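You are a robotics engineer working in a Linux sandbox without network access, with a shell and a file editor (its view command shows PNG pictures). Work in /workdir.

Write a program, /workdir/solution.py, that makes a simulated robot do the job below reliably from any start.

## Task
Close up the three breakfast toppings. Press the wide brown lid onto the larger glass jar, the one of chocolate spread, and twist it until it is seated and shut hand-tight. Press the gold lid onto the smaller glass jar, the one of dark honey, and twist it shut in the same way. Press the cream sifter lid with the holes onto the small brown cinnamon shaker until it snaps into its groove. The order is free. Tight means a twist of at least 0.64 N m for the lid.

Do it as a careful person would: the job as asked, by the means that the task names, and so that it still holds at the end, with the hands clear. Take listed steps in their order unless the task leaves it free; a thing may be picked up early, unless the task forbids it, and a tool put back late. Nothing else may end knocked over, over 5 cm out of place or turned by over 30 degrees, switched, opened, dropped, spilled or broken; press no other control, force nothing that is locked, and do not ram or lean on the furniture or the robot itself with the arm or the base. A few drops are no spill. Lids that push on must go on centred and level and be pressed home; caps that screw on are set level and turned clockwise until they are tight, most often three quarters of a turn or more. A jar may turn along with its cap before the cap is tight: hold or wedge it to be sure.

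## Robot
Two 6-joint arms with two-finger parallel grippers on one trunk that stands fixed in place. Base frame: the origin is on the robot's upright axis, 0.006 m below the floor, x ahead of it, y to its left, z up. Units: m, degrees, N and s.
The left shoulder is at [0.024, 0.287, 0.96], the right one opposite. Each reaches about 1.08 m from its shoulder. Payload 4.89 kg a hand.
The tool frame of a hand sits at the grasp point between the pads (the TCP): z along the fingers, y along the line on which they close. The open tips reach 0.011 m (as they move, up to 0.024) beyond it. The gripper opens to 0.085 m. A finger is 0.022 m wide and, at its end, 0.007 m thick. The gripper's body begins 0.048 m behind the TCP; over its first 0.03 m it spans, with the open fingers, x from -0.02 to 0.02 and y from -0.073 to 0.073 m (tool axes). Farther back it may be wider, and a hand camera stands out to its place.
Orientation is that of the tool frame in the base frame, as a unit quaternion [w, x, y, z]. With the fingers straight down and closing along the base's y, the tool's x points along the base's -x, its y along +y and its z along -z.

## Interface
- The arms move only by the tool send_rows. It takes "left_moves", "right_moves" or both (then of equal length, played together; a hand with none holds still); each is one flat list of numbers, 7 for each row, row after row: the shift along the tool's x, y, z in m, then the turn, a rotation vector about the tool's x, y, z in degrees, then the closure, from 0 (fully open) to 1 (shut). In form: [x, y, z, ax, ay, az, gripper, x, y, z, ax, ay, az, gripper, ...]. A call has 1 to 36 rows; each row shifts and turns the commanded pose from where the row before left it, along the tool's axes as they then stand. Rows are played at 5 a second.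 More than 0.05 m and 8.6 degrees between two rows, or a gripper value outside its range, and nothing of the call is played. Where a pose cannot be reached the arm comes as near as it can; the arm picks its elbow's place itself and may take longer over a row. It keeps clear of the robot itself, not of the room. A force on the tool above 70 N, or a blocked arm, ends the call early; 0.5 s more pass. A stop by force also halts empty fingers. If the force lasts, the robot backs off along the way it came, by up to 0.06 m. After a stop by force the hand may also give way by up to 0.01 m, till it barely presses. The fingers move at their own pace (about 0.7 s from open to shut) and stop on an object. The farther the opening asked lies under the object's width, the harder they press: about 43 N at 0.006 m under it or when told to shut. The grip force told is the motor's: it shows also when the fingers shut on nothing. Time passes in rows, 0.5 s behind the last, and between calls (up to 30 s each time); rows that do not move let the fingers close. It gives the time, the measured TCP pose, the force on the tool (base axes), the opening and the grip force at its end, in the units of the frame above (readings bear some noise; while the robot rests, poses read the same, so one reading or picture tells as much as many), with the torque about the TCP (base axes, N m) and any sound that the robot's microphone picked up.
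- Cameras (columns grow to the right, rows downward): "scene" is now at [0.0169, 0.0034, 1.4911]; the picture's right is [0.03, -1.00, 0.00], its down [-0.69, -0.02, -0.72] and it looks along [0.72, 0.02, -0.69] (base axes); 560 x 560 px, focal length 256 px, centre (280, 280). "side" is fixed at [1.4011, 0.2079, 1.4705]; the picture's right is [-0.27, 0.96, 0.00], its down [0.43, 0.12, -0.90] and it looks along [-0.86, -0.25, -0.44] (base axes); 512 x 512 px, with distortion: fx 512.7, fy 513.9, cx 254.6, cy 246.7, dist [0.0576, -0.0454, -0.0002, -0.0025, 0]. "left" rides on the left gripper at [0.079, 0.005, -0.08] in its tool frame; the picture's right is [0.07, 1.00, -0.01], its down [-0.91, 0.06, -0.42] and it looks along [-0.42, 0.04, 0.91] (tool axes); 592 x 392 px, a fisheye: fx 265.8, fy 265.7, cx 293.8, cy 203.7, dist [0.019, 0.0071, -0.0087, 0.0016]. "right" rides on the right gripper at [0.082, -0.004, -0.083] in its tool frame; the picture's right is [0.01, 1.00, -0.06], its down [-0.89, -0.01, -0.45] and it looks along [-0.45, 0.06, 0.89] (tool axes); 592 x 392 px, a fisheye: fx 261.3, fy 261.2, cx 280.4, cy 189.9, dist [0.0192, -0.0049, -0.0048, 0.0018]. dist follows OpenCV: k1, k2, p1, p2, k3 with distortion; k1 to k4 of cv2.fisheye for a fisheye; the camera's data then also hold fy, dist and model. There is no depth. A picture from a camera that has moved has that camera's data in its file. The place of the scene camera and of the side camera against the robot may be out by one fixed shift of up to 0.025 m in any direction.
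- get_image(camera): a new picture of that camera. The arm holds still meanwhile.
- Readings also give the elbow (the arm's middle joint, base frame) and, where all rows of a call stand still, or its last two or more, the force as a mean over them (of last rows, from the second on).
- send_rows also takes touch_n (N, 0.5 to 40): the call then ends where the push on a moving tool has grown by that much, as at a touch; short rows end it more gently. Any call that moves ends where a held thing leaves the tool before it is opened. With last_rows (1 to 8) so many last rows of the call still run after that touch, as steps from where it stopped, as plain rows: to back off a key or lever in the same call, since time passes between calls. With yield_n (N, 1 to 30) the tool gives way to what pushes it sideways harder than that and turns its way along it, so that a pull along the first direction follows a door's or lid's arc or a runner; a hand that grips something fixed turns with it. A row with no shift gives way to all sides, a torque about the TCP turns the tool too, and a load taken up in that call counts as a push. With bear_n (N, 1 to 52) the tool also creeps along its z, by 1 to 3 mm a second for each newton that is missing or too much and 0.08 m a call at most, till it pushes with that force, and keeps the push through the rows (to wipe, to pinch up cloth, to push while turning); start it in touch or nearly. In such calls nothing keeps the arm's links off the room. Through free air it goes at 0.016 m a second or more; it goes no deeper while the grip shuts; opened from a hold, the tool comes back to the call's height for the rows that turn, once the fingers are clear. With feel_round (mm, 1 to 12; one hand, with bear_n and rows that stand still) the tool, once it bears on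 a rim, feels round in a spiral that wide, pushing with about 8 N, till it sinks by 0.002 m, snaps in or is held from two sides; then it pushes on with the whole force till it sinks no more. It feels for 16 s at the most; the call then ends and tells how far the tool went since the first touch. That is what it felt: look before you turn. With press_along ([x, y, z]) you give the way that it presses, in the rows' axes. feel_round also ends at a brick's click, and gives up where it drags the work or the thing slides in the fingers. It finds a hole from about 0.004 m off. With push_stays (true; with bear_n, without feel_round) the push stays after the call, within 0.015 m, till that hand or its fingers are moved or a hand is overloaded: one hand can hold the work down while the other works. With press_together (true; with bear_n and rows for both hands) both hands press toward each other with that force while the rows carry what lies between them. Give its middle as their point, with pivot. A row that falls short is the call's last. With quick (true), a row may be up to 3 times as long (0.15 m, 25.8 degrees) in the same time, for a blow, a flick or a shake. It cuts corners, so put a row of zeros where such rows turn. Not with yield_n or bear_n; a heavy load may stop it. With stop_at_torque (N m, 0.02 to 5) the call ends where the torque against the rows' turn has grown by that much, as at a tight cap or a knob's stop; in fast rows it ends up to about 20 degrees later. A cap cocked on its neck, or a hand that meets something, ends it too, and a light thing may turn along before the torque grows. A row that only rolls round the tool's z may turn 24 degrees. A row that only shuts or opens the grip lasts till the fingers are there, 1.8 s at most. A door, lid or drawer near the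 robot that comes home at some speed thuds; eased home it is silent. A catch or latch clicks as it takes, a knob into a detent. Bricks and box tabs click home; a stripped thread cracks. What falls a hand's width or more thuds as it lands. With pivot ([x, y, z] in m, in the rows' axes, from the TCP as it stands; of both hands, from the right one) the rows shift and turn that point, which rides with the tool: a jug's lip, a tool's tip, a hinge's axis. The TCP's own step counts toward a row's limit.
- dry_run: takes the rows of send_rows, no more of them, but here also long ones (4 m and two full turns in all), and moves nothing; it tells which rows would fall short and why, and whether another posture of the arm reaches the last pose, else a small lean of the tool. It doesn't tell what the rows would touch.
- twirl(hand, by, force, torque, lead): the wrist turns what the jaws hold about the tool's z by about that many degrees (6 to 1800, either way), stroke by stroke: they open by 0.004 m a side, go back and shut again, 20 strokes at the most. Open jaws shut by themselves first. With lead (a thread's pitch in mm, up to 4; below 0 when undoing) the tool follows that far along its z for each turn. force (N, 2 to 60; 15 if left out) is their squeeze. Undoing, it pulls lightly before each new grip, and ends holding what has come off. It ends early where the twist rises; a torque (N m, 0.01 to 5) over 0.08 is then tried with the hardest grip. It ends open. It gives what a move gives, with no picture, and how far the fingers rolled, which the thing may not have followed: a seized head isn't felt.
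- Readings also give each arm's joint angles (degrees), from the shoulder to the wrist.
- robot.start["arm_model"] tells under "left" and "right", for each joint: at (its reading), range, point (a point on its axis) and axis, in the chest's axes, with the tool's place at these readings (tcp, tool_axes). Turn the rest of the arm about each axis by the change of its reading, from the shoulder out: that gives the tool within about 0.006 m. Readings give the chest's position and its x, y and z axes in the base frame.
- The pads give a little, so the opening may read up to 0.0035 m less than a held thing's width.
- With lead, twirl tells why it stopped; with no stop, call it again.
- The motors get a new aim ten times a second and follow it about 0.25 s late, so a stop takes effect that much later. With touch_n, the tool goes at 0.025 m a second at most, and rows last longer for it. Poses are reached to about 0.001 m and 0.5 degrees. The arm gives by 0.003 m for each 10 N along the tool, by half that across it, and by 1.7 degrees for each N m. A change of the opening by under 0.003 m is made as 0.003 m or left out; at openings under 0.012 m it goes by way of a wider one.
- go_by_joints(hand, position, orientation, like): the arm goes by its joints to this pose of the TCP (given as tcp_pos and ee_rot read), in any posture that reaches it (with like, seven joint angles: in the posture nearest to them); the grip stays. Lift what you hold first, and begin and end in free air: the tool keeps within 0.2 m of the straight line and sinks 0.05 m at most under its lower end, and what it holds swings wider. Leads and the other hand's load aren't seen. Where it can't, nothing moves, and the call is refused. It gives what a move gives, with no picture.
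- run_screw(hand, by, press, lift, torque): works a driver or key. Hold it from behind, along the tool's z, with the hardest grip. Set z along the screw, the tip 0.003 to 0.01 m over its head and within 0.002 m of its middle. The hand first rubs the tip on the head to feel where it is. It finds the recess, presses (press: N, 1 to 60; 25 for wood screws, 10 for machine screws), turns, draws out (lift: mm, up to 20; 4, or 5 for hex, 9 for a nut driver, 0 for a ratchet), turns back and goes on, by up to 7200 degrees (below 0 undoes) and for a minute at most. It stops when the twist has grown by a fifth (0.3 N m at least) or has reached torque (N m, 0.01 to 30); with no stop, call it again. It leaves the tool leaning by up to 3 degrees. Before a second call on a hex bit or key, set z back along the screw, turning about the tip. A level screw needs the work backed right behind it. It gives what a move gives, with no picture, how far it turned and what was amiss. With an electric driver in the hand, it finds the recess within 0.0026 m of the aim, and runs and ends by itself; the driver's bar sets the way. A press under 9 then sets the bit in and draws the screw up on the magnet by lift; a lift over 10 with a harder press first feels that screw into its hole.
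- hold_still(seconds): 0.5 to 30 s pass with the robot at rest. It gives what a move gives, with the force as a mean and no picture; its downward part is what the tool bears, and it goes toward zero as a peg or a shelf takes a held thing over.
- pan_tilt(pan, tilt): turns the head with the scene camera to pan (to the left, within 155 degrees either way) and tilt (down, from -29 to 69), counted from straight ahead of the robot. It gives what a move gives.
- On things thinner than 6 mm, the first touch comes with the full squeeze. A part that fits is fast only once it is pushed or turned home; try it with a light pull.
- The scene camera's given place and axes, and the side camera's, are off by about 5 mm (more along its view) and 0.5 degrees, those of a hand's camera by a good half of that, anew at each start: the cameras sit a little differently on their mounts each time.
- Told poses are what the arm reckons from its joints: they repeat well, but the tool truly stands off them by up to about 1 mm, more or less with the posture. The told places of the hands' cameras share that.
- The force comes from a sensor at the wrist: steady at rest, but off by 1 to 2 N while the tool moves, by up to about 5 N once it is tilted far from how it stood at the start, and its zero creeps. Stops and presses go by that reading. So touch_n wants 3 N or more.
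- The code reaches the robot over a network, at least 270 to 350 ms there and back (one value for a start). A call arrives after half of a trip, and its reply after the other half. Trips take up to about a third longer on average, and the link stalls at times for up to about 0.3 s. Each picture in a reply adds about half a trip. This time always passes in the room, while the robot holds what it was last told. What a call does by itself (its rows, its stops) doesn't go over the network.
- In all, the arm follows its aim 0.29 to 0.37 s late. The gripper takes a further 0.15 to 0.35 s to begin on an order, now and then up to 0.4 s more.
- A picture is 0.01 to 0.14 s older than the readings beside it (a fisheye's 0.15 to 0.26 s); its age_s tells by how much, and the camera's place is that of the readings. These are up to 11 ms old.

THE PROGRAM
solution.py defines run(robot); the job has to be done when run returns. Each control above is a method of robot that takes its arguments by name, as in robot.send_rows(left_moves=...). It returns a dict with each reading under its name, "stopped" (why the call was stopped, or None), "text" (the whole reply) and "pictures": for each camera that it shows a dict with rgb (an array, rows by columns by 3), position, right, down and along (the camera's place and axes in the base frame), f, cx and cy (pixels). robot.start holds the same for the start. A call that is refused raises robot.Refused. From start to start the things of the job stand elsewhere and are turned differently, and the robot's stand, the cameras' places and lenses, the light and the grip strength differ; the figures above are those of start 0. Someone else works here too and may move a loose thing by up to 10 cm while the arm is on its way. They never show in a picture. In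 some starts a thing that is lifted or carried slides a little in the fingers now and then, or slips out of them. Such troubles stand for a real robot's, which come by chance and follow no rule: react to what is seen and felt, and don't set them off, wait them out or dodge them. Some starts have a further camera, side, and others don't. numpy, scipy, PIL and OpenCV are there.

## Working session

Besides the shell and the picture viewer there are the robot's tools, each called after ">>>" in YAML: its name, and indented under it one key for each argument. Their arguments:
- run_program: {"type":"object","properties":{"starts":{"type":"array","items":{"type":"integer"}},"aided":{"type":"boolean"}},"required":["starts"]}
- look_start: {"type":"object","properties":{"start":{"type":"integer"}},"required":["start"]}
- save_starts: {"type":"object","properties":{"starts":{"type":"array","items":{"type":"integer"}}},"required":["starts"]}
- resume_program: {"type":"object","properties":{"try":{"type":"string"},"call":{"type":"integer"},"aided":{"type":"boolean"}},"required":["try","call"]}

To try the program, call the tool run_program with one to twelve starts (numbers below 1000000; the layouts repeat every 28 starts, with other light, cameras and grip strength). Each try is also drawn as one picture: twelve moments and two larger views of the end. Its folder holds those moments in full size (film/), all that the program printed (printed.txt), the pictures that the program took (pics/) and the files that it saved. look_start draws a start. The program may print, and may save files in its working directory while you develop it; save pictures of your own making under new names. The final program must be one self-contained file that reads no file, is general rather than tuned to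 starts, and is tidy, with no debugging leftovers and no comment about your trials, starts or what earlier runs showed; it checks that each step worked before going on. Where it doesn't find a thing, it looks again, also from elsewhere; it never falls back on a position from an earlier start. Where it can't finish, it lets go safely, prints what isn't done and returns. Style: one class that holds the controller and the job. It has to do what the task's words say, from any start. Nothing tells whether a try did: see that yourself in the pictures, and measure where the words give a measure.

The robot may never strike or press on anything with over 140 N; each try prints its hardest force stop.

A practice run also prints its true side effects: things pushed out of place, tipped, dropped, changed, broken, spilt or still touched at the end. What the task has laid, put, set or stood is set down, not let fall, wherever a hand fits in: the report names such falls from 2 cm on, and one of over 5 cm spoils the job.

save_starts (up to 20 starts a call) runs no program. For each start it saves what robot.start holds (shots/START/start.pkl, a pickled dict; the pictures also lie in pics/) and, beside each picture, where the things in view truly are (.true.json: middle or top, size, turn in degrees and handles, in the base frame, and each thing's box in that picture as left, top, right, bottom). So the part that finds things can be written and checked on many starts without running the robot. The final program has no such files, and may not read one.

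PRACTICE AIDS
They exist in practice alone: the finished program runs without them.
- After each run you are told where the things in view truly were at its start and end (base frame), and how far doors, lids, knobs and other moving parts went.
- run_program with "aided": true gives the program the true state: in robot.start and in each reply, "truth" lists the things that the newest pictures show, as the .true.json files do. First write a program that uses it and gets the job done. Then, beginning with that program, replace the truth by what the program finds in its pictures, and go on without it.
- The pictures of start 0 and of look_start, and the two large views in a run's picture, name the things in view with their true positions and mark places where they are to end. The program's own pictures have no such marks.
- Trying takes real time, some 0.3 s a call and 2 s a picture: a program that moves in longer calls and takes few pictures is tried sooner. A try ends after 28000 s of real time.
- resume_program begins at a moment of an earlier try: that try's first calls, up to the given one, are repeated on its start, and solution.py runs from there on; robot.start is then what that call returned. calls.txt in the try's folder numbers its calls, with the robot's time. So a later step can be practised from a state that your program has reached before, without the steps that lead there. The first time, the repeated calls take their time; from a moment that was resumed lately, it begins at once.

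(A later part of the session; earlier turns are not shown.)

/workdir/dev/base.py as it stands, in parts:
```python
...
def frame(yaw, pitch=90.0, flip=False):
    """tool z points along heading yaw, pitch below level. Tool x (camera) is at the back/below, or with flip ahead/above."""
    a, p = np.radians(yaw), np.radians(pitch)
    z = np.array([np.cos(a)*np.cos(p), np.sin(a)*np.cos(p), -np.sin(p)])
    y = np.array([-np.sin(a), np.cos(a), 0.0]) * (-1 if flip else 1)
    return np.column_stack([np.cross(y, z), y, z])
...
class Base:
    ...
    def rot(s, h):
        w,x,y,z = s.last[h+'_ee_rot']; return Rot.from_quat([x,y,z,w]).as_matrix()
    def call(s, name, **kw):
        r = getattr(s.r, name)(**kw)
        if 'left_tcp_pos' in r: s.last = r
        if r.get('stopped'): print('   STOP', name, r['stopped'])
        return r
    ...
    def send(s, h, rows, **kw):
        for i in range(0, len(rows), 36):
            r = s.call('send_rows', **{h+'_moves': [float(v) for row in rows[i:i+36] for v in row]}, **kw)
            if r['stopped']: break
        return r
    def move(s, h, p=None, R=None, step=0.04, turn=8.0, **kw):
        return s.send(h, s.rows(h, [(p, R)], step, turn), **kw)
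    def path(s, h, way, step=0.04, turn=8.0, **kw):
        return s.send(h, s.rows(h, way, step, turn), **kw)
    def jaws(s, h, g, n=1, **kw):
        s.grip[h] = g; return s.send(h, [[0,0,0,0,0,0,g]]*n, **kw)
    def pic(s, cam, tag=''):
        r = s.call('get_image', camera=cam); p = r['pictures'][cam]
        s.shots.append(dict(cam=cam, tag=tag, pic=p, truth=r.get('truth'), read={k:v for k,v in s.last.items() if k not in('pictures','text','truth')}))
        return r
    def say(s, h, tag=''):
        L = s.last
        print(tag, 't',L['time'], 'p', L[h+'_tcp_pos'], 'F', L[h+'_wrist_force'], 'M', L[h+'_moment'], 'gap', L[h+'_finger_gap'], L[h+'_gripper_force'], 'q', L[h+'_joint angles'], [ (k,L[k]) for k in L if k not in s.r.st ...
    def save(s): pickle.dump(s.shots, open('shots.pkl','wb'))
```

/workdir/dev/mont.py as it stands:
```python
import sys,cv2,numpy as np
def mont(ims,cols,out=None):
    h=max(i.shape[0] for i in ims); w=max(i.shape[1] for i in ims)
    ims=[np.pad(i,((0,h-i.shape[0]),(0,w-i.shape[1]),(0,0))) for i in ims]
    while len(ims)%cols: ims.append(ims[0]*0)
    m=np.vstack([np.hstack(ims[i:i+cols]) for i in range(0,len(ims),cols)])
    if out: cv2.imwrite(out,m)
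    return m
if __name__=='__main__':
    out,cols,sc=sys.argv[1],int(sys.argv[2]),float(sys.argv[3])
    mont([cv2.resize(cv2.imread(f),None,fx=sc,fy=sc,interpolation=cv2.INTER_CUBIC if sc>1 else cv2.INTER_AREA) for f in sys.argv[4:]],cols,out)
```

View /workdir/out/a.png

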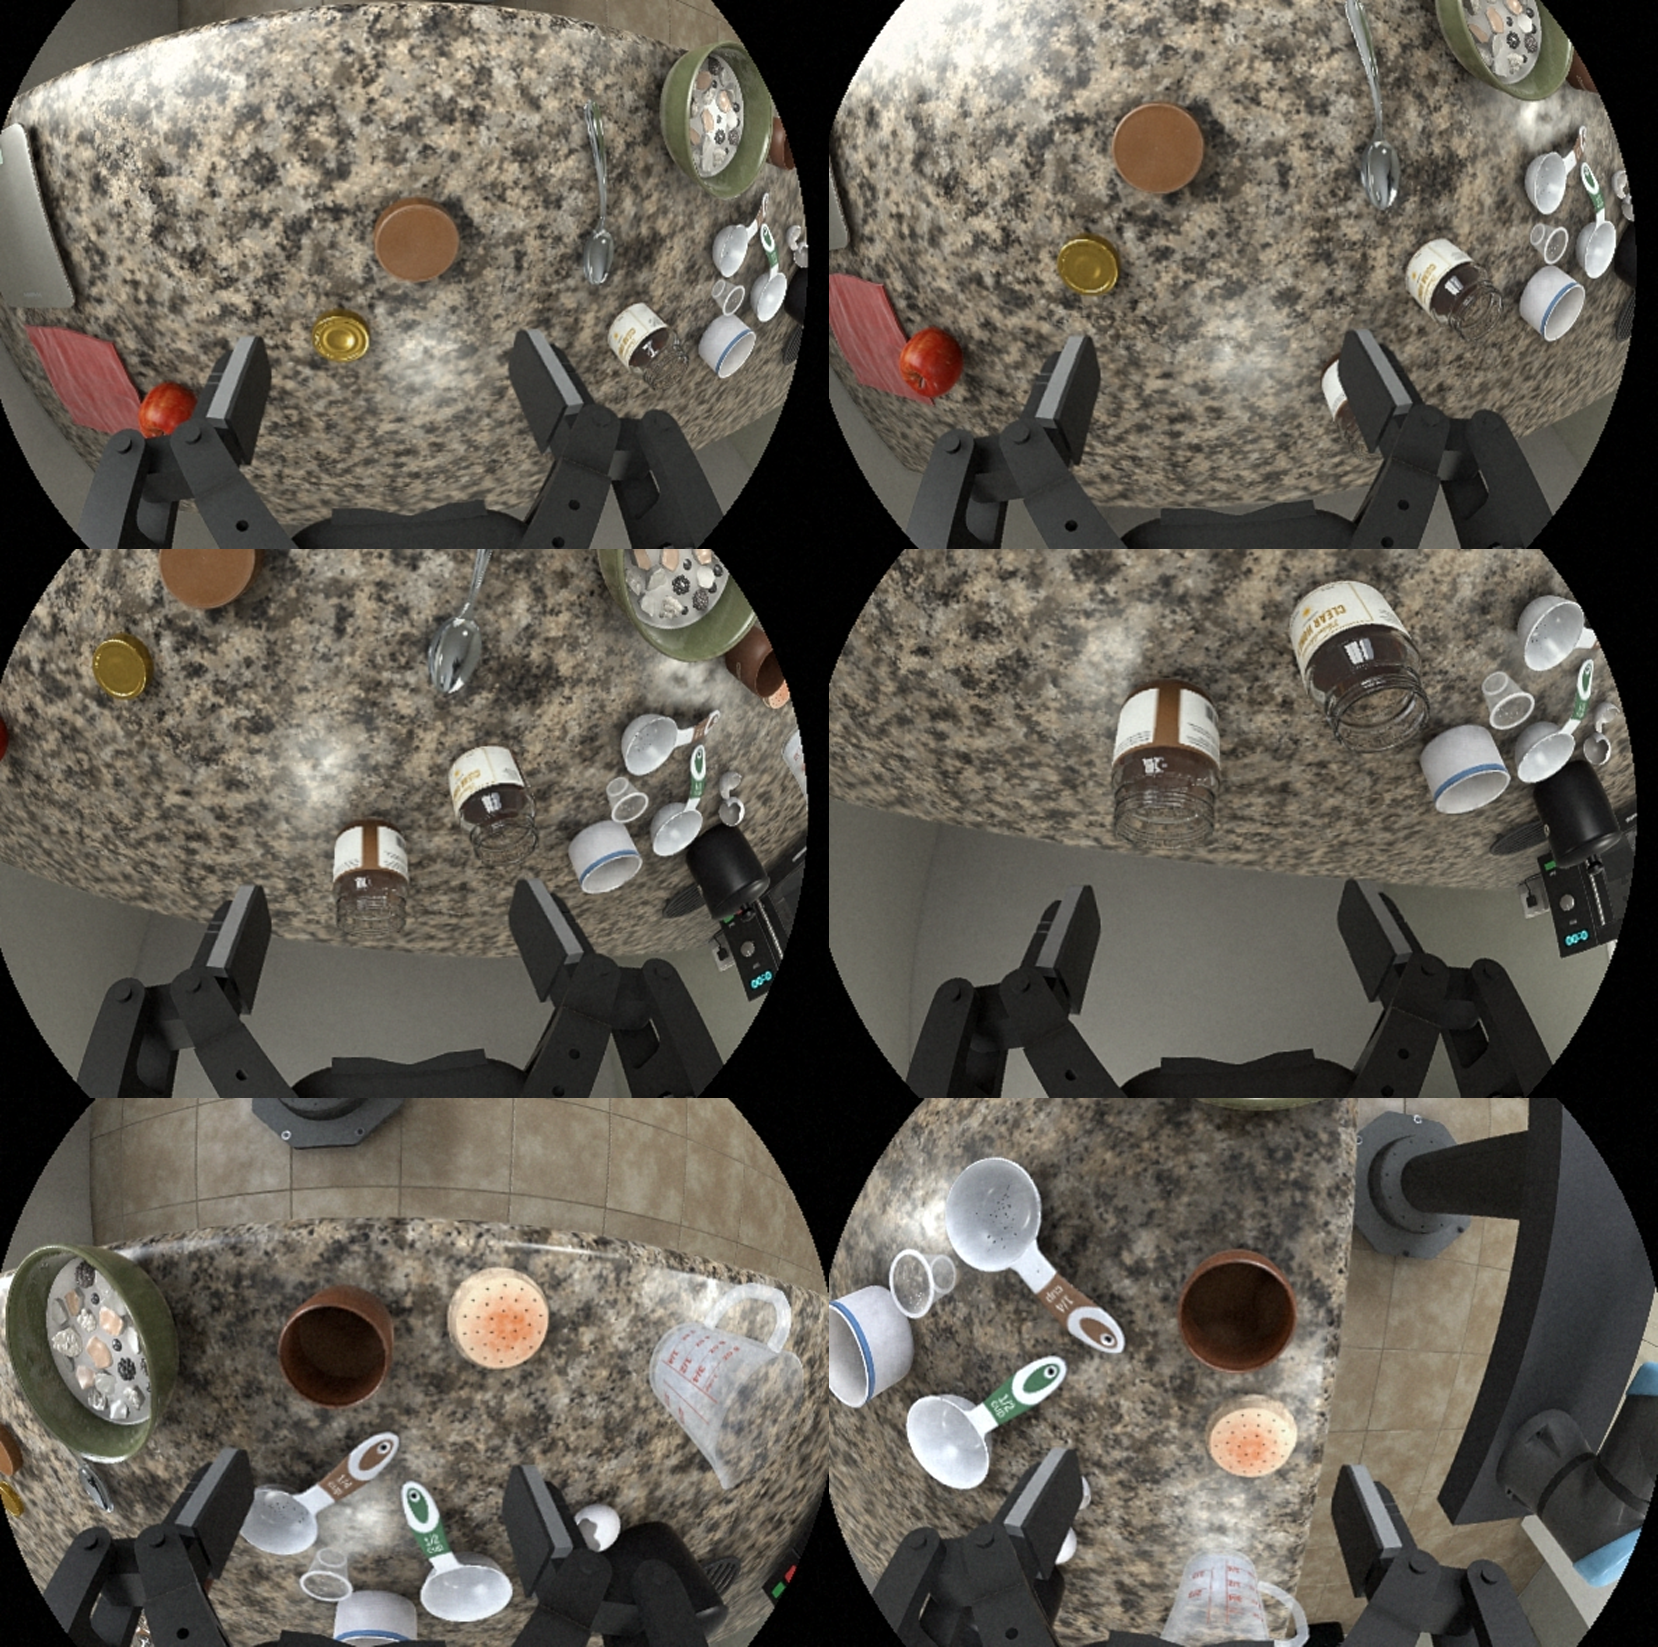

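```bash
cd /workdir; python3 - <<'E'
s=open('dev/base.py').read()
s=s.replace("if k not in s.r.start and k not in ('truth',)]","if k not in s.r.start and k not in ('truth',) and 'joints allow' not in k]")
s=s.replace("""    def save(s)""","""    def extra(s):
        print('     |', ' | '.join(l for l in s.last['text'].split('\\n') if not l.startswith(('left_','right_','chest','head','time')) and 'joints allow' not in l))
    def true(s, cam, name, size=None):
        for t in s.pic(cam)['truth']:
            if t['name']==name and (size is None or abs(t['size'][0]-size)<0.004): return t
    def save(s)""")
s=s.replace("""        print(tag, 't',L['time'], 'p', L[h+'_tcp_pos'], 'F', L[h+'_wrist_force'], 'M', L[h+'_moment'], 'gap', L[h+'_finger_gap'], L[h+'_gripper_force'], 'q', L[h+'_joint angles'],""","""        print(tag, 't',L['time'], 'p', L[h+'_tcp_pos'], 'F', L[h+'_wrist_force'], 'M', L[h+'_moment'], 'gap', L[h+'_finger_gap'], L[h+'_gripper_force'], 'q7', L[h+'_joint angles'][-1],""")
open('dev/base.py','w').write(s)
E
cat > dev/e2.py <<'E'
def run(robot):
    s = Base(robot)
    s.move('left', [0.5,0.2,1.12], frame(0))
    T = {t['name']:t for t in s.pic('left')['truth']}
    lid, sh = T['sifter lid'], T['cinnamon shaker']; z0 = sh['foot_top_z'][0]
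    h='left'
    d = np.array(lid['centre'])-sh['centre']; yaw = np.degrees(np.arctan2(d[1],d[0]))
    x,y,_ = lid['centre']
    s.move(h,[x,y,z0+0.06],frame(yaw)); s.move(h,[x,y,z0+0.025],frame(yaw)); s.say(h)
    s.move(h,[x,y,z0+0.005],step=0.002,touch_n=4); s.say(h,'touch open z0=%.3f'%z0); s.extra()
    s.move(h,[x,y,z0+0.021],frame(yaw)); s.say(h); s.jaws(h,1,3); s.say(h,'grip'); s.pic(h)
    s.move(h,[x,y,z0+0.09]); s.say(h); s.pic(h)
    x,y,_ = sh['centre']
    s.move(h,[x,y,z0+0.09],frame(90)); s.move(h,[x,y,z0+0.073],frame(90)); s.say(h); s.pic(h)
    s.move(h,[x,y,z0+0.05],step=0.002,touch_n=4); s.say(h,'touch'); s.extra()
    for f in (10,20,30,40,52):
        s.jaws(h,1,6,bear_n=f); s.say(h,'bear %d'%f); s.extra()
    s.jaws(h,0,2); s.move(h,[x,y,z0+0.12]); s.say(h); print([t for t in s.pic(h)['truth'] if 'sift' in t['name'] or 'shaker' in t['name']])
    s.move(h,[0.45,0.3,1.25],frame(0))
    h='right'
    for name,size,H in (('choc spread jar',0.074,0.02),('honey jar',0.06,0.014)):
        s.move(h,[0.6,-0.3,1.16],frame(0)); tr = s.pic(h)['truth']
        lid=[t for t in tr if t['name']=='lid' and abs(t['size'][0]-size)<0.004][0]; jar=[t for t in tr if t['name']==name][0]
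        print(lid,jar)
        x,y,_ = lid['centre']; Y=0 if size>0.07 else 80
        s.move(h,[x,y,z0+0.16],frame(Y)); s.move(h,[x,y,z0+0.023],frame(Y)); s.jaws(h,1,3); s.say(h,'grip'); s.pic(h)
        s.move(h,[x,y,z0+0.16]); s.pic(h)
        x,y,_ = jar['centre']; zt=jar['foot_top_z'][1]
        s.move(h,[x,y,z0+0.16],frame(160)); s.move(h,[x,y,zt+0.028],frame(160)); s.say(h); s.pic(h)
        s.move(h,[x,y,zt],step=0.002,touch_n=4); s.say(h,'touch'); s.extra()
        s.jaws(h,1,5,bear_n=15); s.say(h,'bear'); s.extra()
        for k in range(2):
          for i in range(10):
            r=s.send(h,[[0,0,0,0,0,6,1]]*5,bear_n=15 if k==0 else 45,stop_at_torque=0.9); s.say(h,'turn %d'%(30*(i+1))); s.extra()
            if r['stopped']: break
          s.jaws(h,0,2); s.move(h,[x,y,zt+0.07]); print([t for t in s.pic(h)['truth'] if 'jar' in t['name'] or t['name']=='lid'])
          s.send(h,[[0,0,0,0,0,-15,0]]*(2*(i+1)))
          if k==0: s.move(h,[x,y,zt+0.023-H+0.005],frame(160)); s.jaws(h,1,3); s.say(h,'regrip')
        s.move(h,[x,y,z0+0.2],frame(80))
    s.pic('side'); s.save()
E
cat dev/base.py dev/e2.py > solution.py
```

```text
(no output)
```

>>> run_program:
  starts: [1]
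  aided: true

```text
start 1: the program ran to its end; ended at 210 s after 112 calls; force stops 0; side effects: none; picture: runs/003_start1/film.png
truly, at the start (base frame, m): cinnamon shaker middle [0.504, 0.122, 0.937], turned -103.0 degrees; choc spread jar middle [0.705, -0.267, 0.969], turned -171.0 degrees; honey jar middle [0.815, -0.19, 0.962], turned 74.0 degrees; lid middle [0.597, -0.287, 0.924], turned -1.0 degrees; spoon middle [0.564, -0.19, 0.922], turned -12.0 degrees; breakfast bowl middle [0.571, -0.063, 0.948], turned 21.0 degrees; lid middle [0.678, -0.373, 0.921], turned -9.0 degrees; sifter lid middle [0.567, 0.208, 0.922], turned -4.0 degrees
truly, at the end (base frame, m): cinnamon shaker middle [0.51, 0.119, 0.937], turned -102.0 degrees; choc spread jar middle [0.708, -0.266, 0.969], turned -123.0 degrees; honey jar middle [0.815, -0.191, 0.962], turned 106.0 degrees; lid middle [0.815, -0.191, 1.007], turned -166.0 degrees; lid middle [0.708, -0.266, 1.018], turned -81.0 degrees; quarter-cup measure middle [0.684, 0.037, 0.926], turned 137.0 degrees; spoon middle [0.564, -0.19, 0.922], turned -12.0 degrees; breakfast bowl middle [0.571, -0.063, 0.948], turned 21.0 degrees; sifter lid middle [0.51, 0.119, 0.965], turned 42.0 degrees; glass measuring jug middle [0.604, 0.402, 0.961], turned -51.0 degrees; small plastic cup middle [0.709, 0.089, 0.932], turned -3.0 degrees; blue-rimmed ramekin middle [0.814, 0.12, 0.945], turned 16.0 degrees; pantry cupboard drawer middle [0.684, -0.112, 0.782], slid to 0.0 (shut 0.0, open 0.445); eggshell middle [0.651, 0.298, 0.927], turned -2.0 degrees; eggshell middle [0.688, 0.321, 0.936], turned -4.0 degrees; half-cup measure middle [0.699, 0.204, 0.93], turned -138.0 degrees
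truly, parts that move: top utensil unit drawer slides from 0 (shut) to 445 (open) mm: 0 at the start, 0 to 0 on the way, 0 at the end; pantry cupboard drawer slides from 0 (shut) to 445 (open) mm: 0 at the start, 0 to 0 on the way, 0 at the end
re': [0.708, -0.266, 0.969], 'size': [0.078, 0.078, 0.11], 'yaw': -123.0, 'tilt': 0, 'foot_top_z': [0.914, 1.024]}, {'name': 'honey jar', 'centre': [0.814, -0.191, 0.962], 'size': [0.07, 0.07, 0.096], 'yaw': 23.0, 'tilt': 0, 'foot_top_z': [0.914, 1.01]}, {'name': 'lid', 'centre': [0.814, -0.191, 1.007], 'size': [0.06, 0.059, 0.014], 'yaw': 132.0, 'tilt': 0, 'foot_top_z': [1.0, 1.014]}, {'name': 'lid', 'centre': [0.708, -0.266, 1.018], 'size': [0.074, 0.073, 0.02], 'yaw': -81.0, 'tilt': 0, 'foot_top_z': [1.008, 1.028]}]
regrip t 177.8 p [0.815, -0.1903, 1.0236] F [0.9, -0.6, 0.3] M [0.07, 0.13, -0.01] gap 0.0583 77.2 q7 -152.6 [('left_mean force', [0.44, 0.2, -0.02]), ('right_mean force', [0.68, -0.6, 0.05])]
turn 30 t 179.8 p [0.8149, -0.1901, 1.0235] F [0.0, -1.2, 43.7] M [-0.06, 0.36, 0.27] gap 0.0583 77.7 q7 -123.3 []
     | 
turn 60 t 181.7 p [0.815, -0.1901, 1.0233] F [0.5, -1.1, 45.0] M [-0.04, 0.19, 0.27] gap 0.0583 78.4 q7 -93.3 []
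     | 
turn 90 t 183.6 p [0.8151, -0.19, 1.023] F [0.5, -1.9, 44.6] M [0.03, 0.22, 0.27] gap 0.0583 78.4 q7 -63.4 []
     | 
turn 120 t 185.6 p [0.8155, -0.1901, 1.0229] F [0.0, -1.4, 44.6] M [-0.03, 0.08, 0.28] gap 0.0583 78.2 q7 -33.2 []
     | 
turn 150 t 187.6 p [0.8156, -0.1902, 1.0226] F [-0.3, -0.9, 45.8] M [-0.06, -0.06, 0.27] gap 0.0583 78.0 q7 -3.2 []
     | 
turn 180 t 189.5 p [0.8158, -0.1902, 1.0221] F [1.3, 0.6, 44.2] M [-0.33, -0.03, 0.29] gap 0.0583 78.2 q7 26.5 []
     | 
turn 210 t 191.4 p [0.8157, -0.1903, 1.0217] F [1.3, -0.4, 44.2] M [-0.34, 0.05, 0.26] gap 0.0583 77.8 q7 56.5 []
     | 
turn 240 t 193.5 p [0.8158, -0.1905, 1.0212] F [1.6, -1.0, 44.6] M [-0.24, 0.27, 0.28] gap 0.0583 77.9 q7 86.8 []
     | 
turn 270 t 195.4 p [0.8156, -0.1909, 1.0209] F [0.6, -0.9, 44.6] M [-0.22, 0.22, 0.27] gap 0.0583 77.5 q7 116.7 []
     | 
turn 300 t 197.3 p [0.8152, -0.1905, 1.0206] F [1.1, -0.5, 44.9] M [-0.29, 0.23, 0.27] gap 0.0583 77.4 q7 146.6 []
     | 
[{'name': 'choc spread jar', 'centre': [0.708, -0.266, 0.969], 'size': [0.078, 0.078, 0.11], 'yaw': -123.0, 'tilt': 0, 'foot_top_z': [0.914, 1.024]}, {'name': 'honey jar', 'centre': [0.815, -0.191, 0.962], 'size': [0.07, 0.07, 0.096], 'yaw': 106.0, 'tilt': 0, 'foot_top_z': [0.914, 1.01]}, {'name': 'lid', 'centre': [0.815, -0.191, 1.007], 'size': [0.06, 0.059, 0.014], 'yaw': -166.0, 'tilt': 0, 'foot_top_z': [1.0, 1.014]}, {'name': 'lid', 'centre': [0.708, -0.266, 1.018], 'size': [0.074, 0.073, 0.02], 'yaw': -81.0, 'tilt': 0, 'foot_top_z': [1.008, 1.028]}]
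```

```bash
cd /workdir; grep -v '^ *| *$' runs/003_start1/printed.txt | sed "s/\[('left_mean.*//; s/'size': [^]]*\],//g; s/'foot_top_z'//g" | cut -c1-420 | head -66;  P=runs/003_start1/pics; ls $P/*.png
```

```text
 t 6.0 p [0.567, 0.2076, 0.9393] F [0.4, 0.2, 0.1] M [0.01, 0.04, 0.02] gap 0.0852 0.2 q7 62.6 []
   STOP send_rows stopped in row 10 (left hand): the force on the tool changed by as much as was asked; the commanded pose now lies on the row's line, as far along as the tool got
touch open z0=0.914 t 8.8 p [0.567, 0.2075, 0.9249] F [0.1, 0.1, 0.4] M [-0.01, 0.03, 0.01] gap 0.0852 0.5 q7 62.5 [('stopped in row 10 (left hand)', "the force on the tool changed by as much as was asked; the commanded pose now lies on the row's line, as far along as the tool got")]
     | stopped in row 10 (left hand): the force on the tool changed by as much as was asked; the commanded pose now lies on the row's line, as far along as the tool got
 t 10.0 p [0.5669, 0.2087, 0.9351] F [0.1, 0.7, 0.3] M [-0.08, 0.04, 0.01] gap 0.0852 0.0 q7 62.2 []
grip t 12.7 p [0.5674, 0.2081, 0.9388] F [-1.7, 2.2, 10.4] M [-0.25, -0.06, -0.02] gap 0.0607 79.2 q7 62.3 
 t 14.6 p [0.5662, 0.2082, 1.0] F [0.4, 0.3, -0.3] M [-0.02, 0.06, -0.01] gap 0.0607 79.0 q7 62.3 []
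 t 18.2 p [0.5043, 0.1216, 0.9867] F [0.2, 0.4, 0.6] M [-0.04, 0.03, 0.01] gap 0.0607 79.6 q7 109.6 []
   STOP send_rows stopped in row 3 (left hand): the force on the tool changed by as much as was asked; the commanded pose now lies on the row's line, as far along as the tool got
touch t 20.2 p [0.5042, 0.1219, 0.9854] F [0.3, 0.5, 0.8] M [-0.06, 0.12, 0.0] gap 0.0607 78.6 q7 109.6 [('stopped in row 3 (left hand)', "the force on the tool changed by as much as was asked; the commanded pose now lies on the row's line, as far along as the tool got")]
     | stopped in row 3 (left hand): the force on the tool changed by as much as was asked; the commanded pose now lies on the row's line, as far along as the tool got
bear 10 t 22.3 p [0.5045, 0.1217, 0.9853] F [-0.6, 1.1, 9.3] M [-0.02, 0.37, -0.03] gap 0.0607 79.1 q7 109.5 
bear 20 t 24.4 p [0.5047, 0.1214, 0.9851] F [0.8, 2.1, 20.7] M [0.0, 0.68, -0.03] gap 0.0607 79.4 q7 109.5 
bear 30 t 26.6 p [0.5047, 0.1211, 0.9845] F [0.6, -0.3, 29.6] M [0.04, 0.89, 0.01] gap 0.0607 79.4 q7 109.4 
bear 40 t 28.7 p [0.5049, 0.1211, 0.9842] F [0.7, -0.1, 41.3] M [0.05, 1.28, 0.01] gap 0.0607 79.9 q7 109.3 
bear 52 t 30.8 p [0.5054, 0.1212, 0.9842] F [0.0, 1.1, 53.2] M [0.05, 1.63, 0.0] gap 0.0607 80.3 q7 109.3 
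 t 35.0 p [0.4998, 0.1231, 1.0106] F [0.0, 0.3, 0.2] M [-0.02, 0.0, 0.01] gap 0.0852 0.1 q7 109.5 []
[{'name': 'cinnamon shaker', 'centre': [0.51, 0.119, 0.937],  'yaw': -102.0, 'tilt': 0, : [0.914, 0.961]}, {'name': 'sifter lid', 'centre': [0.51, 0.119, 0.965],  'yaw': 42.0, 'tilt': 0, : [0.958, 0.973]}]
{'name': 'lid', 'centre': [0.597, -0.287, 0.924],  'yaw': -1.0, 'tilt': 0, : [0.914, 0.934]} {'name': 'choc spread jar', 'centre': [0.705, -0.267, 0.969],  'yaw': -171.0, 'tilt': 0, : [0.914, 1.024]}
grip t 46.3 p [0.5978, -0.2872, 0.9371] F [0.4, 0.2, 0.9] M [-0.06, 0.04, 0.02] gap 0.0727 77.9 q7 -0.1 
 t 55.3 p [0.705, -0.2664, 1.0526] F [0.1, -0.3, 0.3] M [0.05, 0.0, 0.02] gap 0.0727 78.2 q7 -158.5 []
   STOP send_rows stopped in row 6 (right hand): the force on the tool changed by as much as was asked; the commanded pose now lies on the row's line, as far along as the tool got
touch t 57.7 p [0.7054, -0.2667, 1.0472] F [0.0, -0.1, 0.2] M [0.02, 0.0, 0.01] gap 0.0727 78.1 q7 -158.5 [('stopped in row 6 (right hand)', "the force on the tool changed by as much as was asked; the commanded pose now lies on the row's line, as far along as the tool got")]
     | stopped in row 6 (right hand): the force on the tool changed by as much as was asked; the commanded pose now lies on the row's line, as far along as the tool got
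bear t 59.6 p [0.7051, -0.267, 1.0468] F [0.4, -0.2, 15.2] M [-0.25, 0.45, 0.0] gap 0.0727 78.2 q7 -158.3 
turn 30 t 61.6 p [0.7051, -0.2669, 1.0335] F [0.2, 0.1, 16.6] M [0.07, 0.24, 0.05] gap 0.0727 78.1 q7 -128.5 []
turn 60 t 63.5 p [0.7053, -0.2668, 1.0331] F [-0.2, -0.5, 14.4] M [0.03, 0.27, 0.03] gap 0.0725 78.7 q7 -98.3 []
turn 90 t 65.4 p [0.7052, -0.2666, 1.0325] F [-0.7, -0.5, 16.1] M [0.04, 0.23, 0.03] gap 0.0725 77.8 q7 -68.5 []
turn 120 t 67.3 p [0.7057, -0.2667, 1.032] F [-1.5, -0.2, 16.6] M [0.02, 0.21, 0.04] gap 0.0725 78.2 q7 -38.4 []
turn 150 t 69.3 p [0.7057, -0.2671, 1.0319] F [-0.2, -1.0, 14.8] M [0.1, 0.23, 0.04] gap 0.0725 77.8 q7 -8.7 []
turn 180 t 71.2 p [0.7058, -0.2669, 1.0315] F [0.0, -0.2, 14.6] M [0.03, 0.01, 0.03] gap 0.0725 78.1 q7 21.3 []
turn 210 t 73.2 p [0.706, -0.2668, 1.0309] F [-0.9, -0.9, 15.1] M [0.04, 0.08, 0.04] gap 0.0725 78.4 q7 51.6 []
turn 240 t 75.1 p [0.7059, -0.267, 1.0305] F [-0.3, -0.7, 15.5] M [0.04, 0.3, 0.04] gap 0.0725 77.8 q7 81.5 []
turn 270 t 77.0 p [0.7056, -0.2671, 1.03] F [-1.0, -0.3, 15.2] M [0.03, 0.22, 0.06] gap 0.0725 78.1 q7 111.5 []
turn 300 t 79.0 p [0.7061, -0.2669, 1.0298] F [0.3, -0.5, 15.2] M [0.12, 0.4, 0.08] gap 0.0725 77.6 q7 141.6 []
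[{'name': 'choc spread jar', 'centre': [0.707, -0.266, 0.969],  'yaw': 165.0, 'tilt': 0, : [0.914, 1.024]}, {'name': 'honey jar', 'centre': [0.815, -0.19, 0.962],  'yaw': 74.0, 'tilt': 0, : [0.914, 1.01]}, {'name': 'lid', 'centre': [0.707, -0.266, 1.018],  'yaw': -141.0, 'tilt': 0, : [1.008, 1.028]}, {'name': 'lid', 'centre': [0.678, -0.373, 0.921],  'yaw': -9.0, 'tilt': 0, : [0.914, 0.928]}]
regrip t 91.4 p [0.7051, -0.2674, 1.0329] F [0.1, -0.1, 0.2] M [0.03, 0.0, 0.0] gap 0.0732 77.1 q7 -158.1 
turn 30 t 93.3 p [0.7063, -0.2676, 1.0325] F [0.8, -0.9, 44.4] M [-0.28, 0.72, 0.24] gap 0.0732 78.5 q7 -128.5 []
turn 60 t 95.2 p [0.7066, -0.2674, 1.0323] F [0.7, -0.7, 43.9] M [-0.22, 0.7, 0.24] gap 0.0732 78.4 q7 -98.3 []
turn 90 t 97.2 p [0.7062, -0.2671, 1.0323] F [-0.2, -1.5, 46.0] M [0.07, 0.48, 0.23] gap 0.0732 78.7 q7 -68.5 []
turn 120 t 99.2 p [0.7067, -0.2671, 1.0322] F [0.7, -0.9, 44.4] M [0.03, 0.13, 0.24] gap 0.0732 78.8 q7 -38.5 []
turn 150 t 101.1 p [0.707, -0.2668, 1.0322] F [1.4, 1.5, 46.7] M [-0.27, 0.2, 0.2] gap 0.0732 79.0 q7 -8.4 []
turn 180 t 103.1 p [0.707, -0.2673, 1.0321] F [1.2, -0.5, 44.4] M [-0.51, 0.21, 0.23] gap 0.0732 78.5 q7 21.9 []
turn 210 t 105.1 p [0.7066, -0.2678, 1.0318] F [0.6, -0.6, 45.3] M [-0.49, 0.49, 0.24] gap 0.0732 78.5 q7 51.8 []
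turn 240 t 107.0 p [0.7064, -0.2675, 1.0316] F [1.8, -0.7, 45.8] M [-0.39, 0.46, 0.23] gap 0.0732 78.4 q7 81.5 []
turn 270 t 109.0 p [0.7064, -0.2668, 1.0315] F [-1.1, -0.6, 43.8] M [0.04, 0.35, 0.22] gap 0.0732 78.3 q7 111.5 []
turn 300 t 110.9 p [0.7067, -0.2666, 1.0315] F [1.1, -1.3, 42.7] M [0.09, 0.12, 0.21] gap 0.0732 78.3 q7 141.3 []
[{'name': 'choc spread jar', 'centre': [0.708, -0.266, 0.969],  'yaw': -123.0, 'tilt': 0, : [0.914, 1.024]}, {'name': 'honey jar', 'centre': [0.815, -0.19, 0.962],  'yaw': 74.0, 'tilt': 0, : [0.914, 1.01]}, {'name': 'lid', 'centre': [0.708, -0.266, 1.018],  'yaw': -81.0, 'tilt': 0, : [1.008, 1.028]}, {'name': 'lid', 'centre': [0.678, -0.373, 0.921],  'yaw': -9.0, 'tilt': 0, : [0.914, 0.928]}]
{'name': 'lid', 'centre': [0.678, -0.373, 0.921],  'yaw': -9.0, 'tilt': 0, : [0.914, 0.928]} {'name': 'honey jar', 'centre': [0.815, -0.19, 0.962],  'yaw': 74.0, 'tilt': 0, : [0.914, 1.01]}
grip t 133.5 p [0.6786, -0.3738, 0.9376] F [0.6, -0.5, 0.3] M [0.07, 0.09, 0.01] gap 0.0595 78.1 q7 -87.9 
 t 140.6 p [0.8154, -0.1905, 1.0378] F [0.2, -0.8, 0.4] M [0.12, 0.01, 0.02] gap 0.0595 77.7 q7 -152.8 []
   STOP send_rows stopped in row 5 (right hand): the force on the tool changed by as much as was asked; the commanded pose now lies on the row's line, as far along as the tool got
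touch t 143.1 p [0.8149, -0.1901, 1.0338] F [0.4, -0.5, 0.6] M [0.08, 0.05, 0.02] gap 0.0595 78.2 q7 -152.8 [('stopped in row 5 (right hand)', "the force on the tool changed by as much as was asked; the commanded pose now lies on the row's line, as far along as the tool got")]
     | stopped in row 5 (right hand): the force on the tool changed by as much as was asked; the commanded pose now lies on the row's line, as far along as the tool got
bear t 145.0 p [0.8156, -0.1906, 1.0264] F [-1.9, -1.7, 14.1] M [0.22, 0.02, 0.02] gap 0.0595 78.1 q7 -153.0 
turn 30 t 146.9 p [0.8155, -0.1902, 1.026] F [1.5, -1.0, 14.3] M [0.06, -0.02, 0.08] gap 0.0595 78.1 q7 -122.9 []
turn 60 t 148.9 p [0.8155, -0.1902, 1.0257] F [1.9, -0.6, 14.3] M [-0.02, 0.01, 0.07] gap 0.0595 77.8 q7 -92.9 []
turn 90 t 151.0 p [0.8157, -0.1898, 1.0254] F [-1.5, -1.4, 14.0] M [0.06, -0.02, 0.07] gap 0.0595 78.2 q7 -62.9 []
turn 120 t 153.1 p [0.8151, -0.1902, 1.025] F [-0.9, -1.0, 15.1] M [-0.02, 0.27, 0.08] gap 0.0595 78.2 q7 -32.9 []
turn 150 t 155.2 p [0.8147, -0.1898, 1.0249] F [-0.4, -1.5, 14.8] M [0.07, 0.3, 0.07] gap 0.0595 78.6 q7 -3.1 []
turn 180 t 157.1 p [0.8154, -0.1897, 1.0247] F [1.2, -0.8, 14.1] M [0.04, 0.27, 0.09] gap 0.0595 77.5 q7 27.0 []
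turn 210 t 159.1 p [0.8155, -0.1897, 1.0245] F [1.2, -0.4, 14.3] M [-0.04, 0.44, 0.05] gap 0.0595 77.3 q7 57.1 []
turn 240 t 161.0 p [0.8156, -0.1904, 1.0242] F [1.7, -0.5, 15.5] M [0.0, 0.34, 0.07] gap 0.0595 77.6 q7 86.8 []
turn 270 t 162.9 p [0.8152, -0.1905, 1.0241] F [0.1, -1.9, 14.3] M [0.02, 0.46, 0.1] gap 0.0595 77.4 q7 117.1 []
turn 300 t 165.0 p [0.815, -0.1904, 1.0242] F [-0.3, -0.5, 15.2] M [0.15, 0.46, 0.1] gap 0.0595 77.7 q7 146.7 []
[{'name': 'choc spread jar', 'centre': [0.708, -0.266, 0.969],  'yaw': -123.0, 'tilt': 0, : [0.914, 1.024]}, {'name': 'honey jar', 'centre': [0.814, -0.191, 0.962],  'yaw': 23.0, 'tilt': 0, : [0.914, 1.01]}, {'name': 'lid', 'centre': [0.814, -0.191, 1.007],  'yaw': 132.0, 'tilt': 0, : [1.0, 1.014]}, {'name': 'lid', 'centre': [0.708, -0.266, 1.018],  'yaw': -81.0, 'tilt': 0, : [1.008, 1.028]}]
runs/003_start1/pics/000_left.png
runs/003_start1/pics/000_right.png
runs/003_start1/pics/000_scene.png
runs/003_start1/pics/000_side.png
runs/003_start1/pics/002_left.png
runs/003_start1/pics/010_left.png
runs/003_start1/pics/012_left.png
runs/003_start1/pics/016_left.png
runs/003_start1/pics/027_left.png
runs/003_start1/pics/031_right.png
runs/003_start1/pics/036_right.png
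runs/003_start1/pics/038_right.png
runs/003_start1/pics/042_right.png
runs/003_start1/pics/062_right.png
runs/003_start1/pics/083_right.png
runs/003_start1/pics/088_right.png
runs/003_start1/pics/093_right.png
runs/003_start1/pics/095_right.png
runs/003_start1/pics/099_right.png
runs/003_start1/pics/117_right.png
runs/003_start1/pics/136_right.png
runs/003_start1/pics/140_side.png
```

```bash
cd /workdir; python3 - <<'E'
import cv2,sys
sys.path.insert(0,'dev')
from mont import mont
P='runs/003_start1/pics/'
ims=[cv2.imread(P+f+'.png')[110:370,150:430] for f in '010_left 012_left 016_left 027_left 036_right 038_right 042_right 062_right 093_right 095_right 099_right 117_right'.split()]
mont([cv2.resize(i,None,fx=1.5,fy=1.5,interpolation=cv2.INTER_CUBIC) for i in ims],4,'out/a.png')
E
```

```text
(no output)
```

View /workdir/out/a.png

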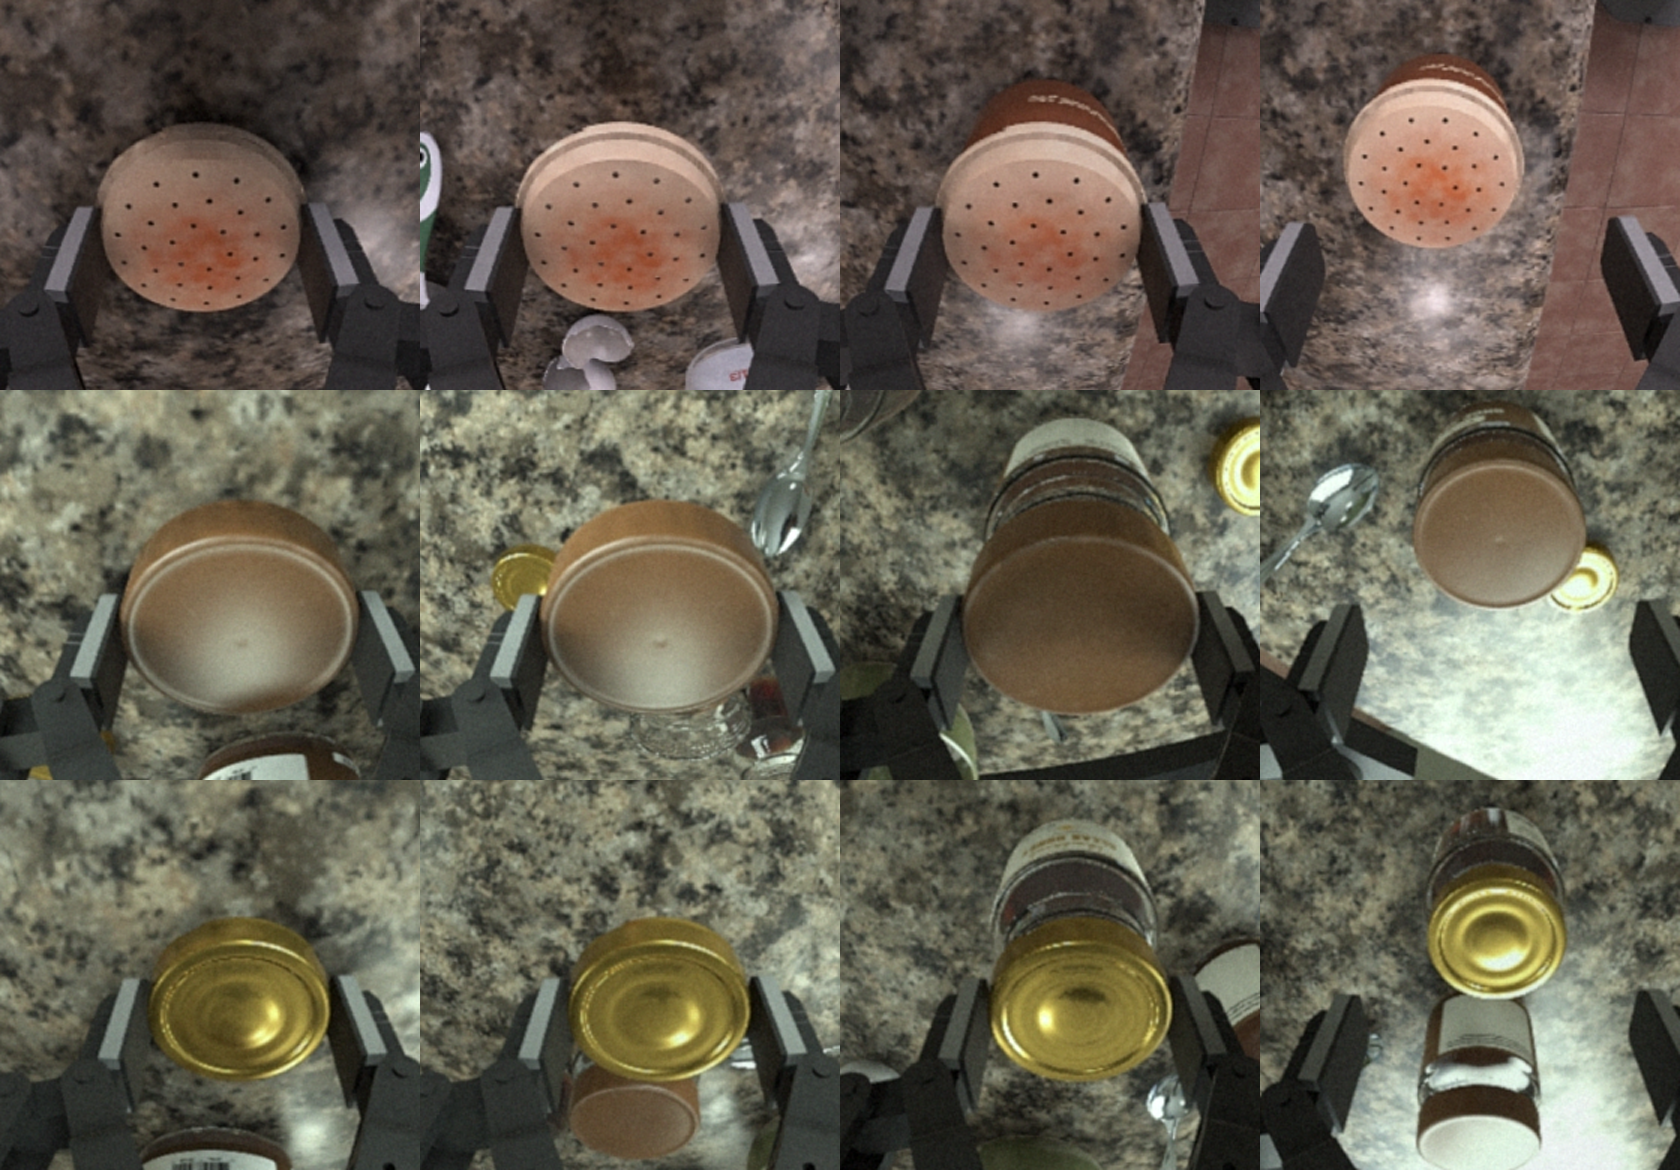

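```bash
cd /workdir; python3 - <<'E'
s=open('dev/base.py').read()
s=s.replace("and 'joints allow' not in k]","and 'joints allow' not in k and 'mean' not in k and 'stopped' not in k]")
s=s.replace("print('   STOP', name, r['stopped'])","print('   STOP', name, r['stopped'][:110])")
open('dev/base.py','w').write(s)
E
cat > dev/e3.py <<'E'
def run(robot):
    s = Base(robot)
    s.move('left', [0.45,0.05,1.25], frame(0))
    s.move('right', [0.40,-0.12,1.27], frame(90,45)); s.pic('right','geo')
    s.move('left', [0.45,0.05,1.25], frame(90)); s.pic('right','geo')
    s.jaws('left',0.18,3); s.pic('right','geo'); s.jaws('left',0,3)
    s.move('left', [0.45,0.05,1.25], frame(0)); s.move('left', [0.45,0.05,1.25], frame(-90)); s.pic('right','geo')
    s.move('left', [0.5,0.2,1.12], frame(0))
    T = {t['name']:t for t in s.pic('left')['truth']}
    lid, sh = T['sifter lid'], T['cinnamon shaker']; z0 = sh['foot_top_z'][0]
    h='left'
    def tr(): print([(t['name'],t['centre'],t['tilt'],t['foot_top_z']) for t in s.pic(h)['truth'] if 'sift' in t['name'] or 'shaker' in t['name']])
    x,y,_ = sh['centre']
    s.move(h,[x-0.03,y+0.02,z0+0.16],frame(0,50)); s.move(h,[x-0.03,y+0.02,z0+0.07],frame(0,50)); s.pic(h); s.move(h,[x-0.03,y+0.02,z0+0.16],frame(0,50))
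    d = np.array(lid['centre'])-sh['centre']; yaw = np.degrees(np.arctan2(d[1],d[0]))
    x,y,_ = lid['centre']
    s.move(h,[x,y,z0+0.16],frame(yaw)); s.move(h,[x,y,z0+0.025],frame(yaw)); s.say(h)
    s.jaws(h,0.1,3); s.say(h)
    s.move(h,[x,y,z0+0.005],step=0.001,touch_n=4); s.say(h,'touch z0=%.3f'%z0)
    s.move(h,[x,y,z0+0.022],frame(yaw)); s.say(h); s.jaws(h,0.23,3); s.say(h,'grip'); s.jaws(h,0.3,3); s.say(h,'grip'); s.jaws(h,0.4,3); s.say(h,'grip'); s.jaws(h,1,3); s.say(h,'grip'); s.pic(h)
    s.move(h,[x,y,z0+0.09]); s.say(h); tr()
    s.move(h,[0.45,0.0,1.27],frame(90)); s.pic('right')
    x,y,_ = sh['centre']
    s.move(h,[x,y,z0+0.12],frame(90)); s.move(h,[x,y,z0+0.08],frame(90)); s.say(h); tr()
    s.move(h,[x,y,z0+0.05],step=0.002,touch_n=4); s.say(h,'touch'); tr()
    s.jaws(h,1,6,bear_n=20,feel_round=3); s.say(h,'feel'); s.extra(); tr()
    s.call('hold_still',seconds=1); s.say(h,'still')
    s.jaws(h,1,3); s.say(h,'rows')
    for f in (30,40,52):
        s.jaws(h,1,6,bear_n=f); s.say(h,'bear %d'%f); print(Rot.from_matrix(frame(90).T@s.rot(h)).as_rotvec(degrees=True))
    s.call('hold_still',seconds=1); s.say(h,'still')
    s.jaws(h,1,3); s.say(h,'rows')
    s.jaws(h,1,8,bear_n=2); s.say(h,'bear 2')
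    s.jaws(h,0,2); s.say(h); s.move(h,[x,y,z0+0.12]); s.say(h); tr()
    s.move(h,[x-0.03,y+0.02,z0+0.16],frame(0,50)); s.move(h,[x-0.03,y+0.02,z0+0.08],frame(0,50)); s.pic(h)
    s.save()
E
cat dev/base.py dev/e3.py > solution.py
```

```text
(no output)
```

>>> run_program:
  starts: [1]
  aided: true

```text
start 1: the program ran to its end; ended at 105 s after 52 calls; force stops 0; side effects: none; picture: runs/004_start1/film.png
truly, at the start (base frame, m): cinnamon shaker middle [0.504, 0.122, 0.937], turned -103.0 degrees; choc spread jar middle [0.705, -0.267, 0.969], turned -171.0 degrees; honey jar middle [0.815, -0.19, 0.962], turned 74.0 degrees; lid middle [0.597, -0.287, 0.924], turned -1.0 degrees; spoon middle [0.564, -0.19, 0.922], turned -12.0 degrees; breakfast bowl middle [0.571, -0.063, 0.948], turned 21.0 degrees; lid middle [0.678, -0.373, 0.921], turned -9.0 degrees; sifter lid middle [0.567, 0.208, 0.922], turned -4.0 degrees
truly, at the end (base frame, m): cinnamon shaker middle [0.5, 0.118, 0.937], turned -102.0 degrees; choc spread jar middle [0.705, -0.267, 0.969], turned -171.0 degrees; honey jar middle [0.815, -0.19, 0.962], turned 74.0 degrees; sifter lid middle [0.5, 0.118, 0.964], turned 33.0 degrees; breakfast bowl middle [0.571, -0.063, 0.948], turned 21.0 degrees; eggshell middle [0.651, 0.298, 0.927], turned -2.0 degrees; small plastic cup middle [0.709, 0.089, 0.932], turned -3.0 degrees; half-cup measure middle [0.699, 0.204, 0.93], turned -138.0 degrees; quarter-cup measure middle [0.684, 0.037, 0.926], turned 137.0 degrees; eggshell middle [0.688, 0.321, 0.936], turned -4.0 degrees; glass measuring jug middle [0.604, 0.402, 0.961], turned -51.0 degrees; blue-rimmed ramekin middle [0.814, 0.12, 0.945], turned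 16.0 degrees; spoon middle [0.564, -0.19, 0.922], turned -12.0 degrees; pantry cupboard drawer middle [0.684, -0.112, 0.782], slid to 0.0 (shut 0.0, open 0.445); lid middle [0.597, -0.287, 0.924], turned -1.0 degrees; top utensil unit drawer middle [0.717, 0.437, 0.782], slid to 0.0 (shut 0.0, open 0.445)
truly, parts that move: pantry cupboard drawer slides from 0 (shut) to 445 (open) mm: 0 at the start, 0 to 0 on the way, 0 at the end; top utensil unit drawer slides from 0 (shut) to 445 (open) mm: 0 at the start, 0 to 0 on the way, 0 at the end
4] M [-0.02, -0.01, -0.02] gap 0.0607 71.8 q7 62.1 []
[('cinnamon shaker', [0.504, 0.122, 0.937], 0, [0.914, 0.961]), ('sifter lid', [0.567, 0.209, 0.985], 0, [0.977, 0.992])]
 t 57.9 p [0.504, 0.1219, 0.9944] F [0.3, 0.1, 0.5] M [0.01, 0.06, 0.01] gap 0.0607 71.8 q7 109.9 []
[('cinnamon shaker', [0.504, 0.122, 0.937], 0, [0.914, 0.961]), ('sifter lid', [0.504, 0.122, 0.977], 0, [0.97, 0.985])]
   STOP send_rows stopped in row 8 (left hand): the force on the tool changed by as much as was asked; the commanded pose now li
touch t 60.7 p [0.5044, 0.1218, 0.9854] F [0.3, 0.7, 1.4] M [-0.07, 0.05, -0.02] gap 0.0607 71.2 q7 109.9 []
[('cinnamon shaker', [0.504, 0.122, 0.937], 0, [0.914, 0.961]), ('sifter lid', [0.504, 0.122, 0.968], 0, [0.961, 0.976])]
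feel t 78.8 p [0.5017, 0.1182, 0.9821] F [1.7, 0.6, 7.0] M [0.01, -0.13, -0.01] gap 0.0607 70.9 q7 111.1 [('the left tool went since the first touch', [-0.0027, -0.0036, -0.0031])]
     | the left tool went since the first touch: [-0.0027, -0.0036, -0.0031]
[('cinnamon shaker', [0.502, 0.118, 0.937], 0, [0.914, 0.961]), ('sifter lid', [0.502, 0.118, 0.965], 0, [0.957, 0.973])]
still t 81.2 p [0.5017, 0.1183, 0.9821] F [1.2, 0.7, 7.0] M [0.02, -0.15, -0.01] gap 0.0607 71.5 q7 111.1 []
rows t 82.7 p [0.5016, 0.1182, 0.9822] F [1.1, 0.9, 7.0] M [-0.03, -0.16, -0.01] gap 0.0607 71.8 q7 111.1 []
bear 30 t 84.9 p [0.502, 0.1179, 0.9819] F [-0.9, 2.3, 30.0] M [0.04, -0.04, -0.01] gap 0.0607 71.0 q7 110.1 []
[-1.62080873e-01  3.51330948e-15 -3.24161745e-01]
bear 40 t 87.0 p [0.502, 0.1182, 0.9809] F [-0.7, 3.9, 41.5] M [0.08, 0.08, 0.0] gap 0.0607 70.6 q7 110.0 [('heard', 'snap')]
[-4.95023714e-18  1.62080873e-01 -3.24161745e-01]
bear 52 t 89.1 p [0.5021, 0.118, 0.9809] F [-3.0, 4.9, 53.1] M [0.09, 0.11, -0.01] gap 0.0607 70.9 q7 110.0 []
[-4.95023714e-18  1.62080873e-01 -3.24161745e-01]
still t 90.9 p [0.5022, 0.1179, 0.9809] F [-2.5, 4.3, 53.0] M [0.1, 0.13, -0.01] gap 0.0607 71.7 q7 110.0 []
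rows t 92.6 p [0.5023, 0.1177, 0.981] F [-2.5, 4.0, 52.9] M [0.06, 0.1, 0.0] gap 0.0607 71.6 q7 110.0 []
bear 2 t 95.1 p [0.5007, 0.118, 0.9813] F [0.0, 1.0, 2.9] M [-0.09, -0.01, 0.0] gap 0.0607 71.1 q7 110.2 []
 t 97.0 p [0.5005, 0.118, 0.9802] F [0.0, 0.4, 0.1] M [-0.02, 0.0, 0.0] gap 0.0852 0.1 q7 110.2 []
 t 98.3 p [0.5042, 0.1223, 1.0344] F [-0.2, 0.6, -0.1] M [-0.07, -0.01, -0.01] gap 0.0852 0.1 q7 109.6 []
[('cinnamon shaker', [0.5, 0.118, 0.937], 0, [0.914, 0.961]), ('sifter lid', [0.5, 0.118, 0.964], 0, [0.956, 0.971])]
```

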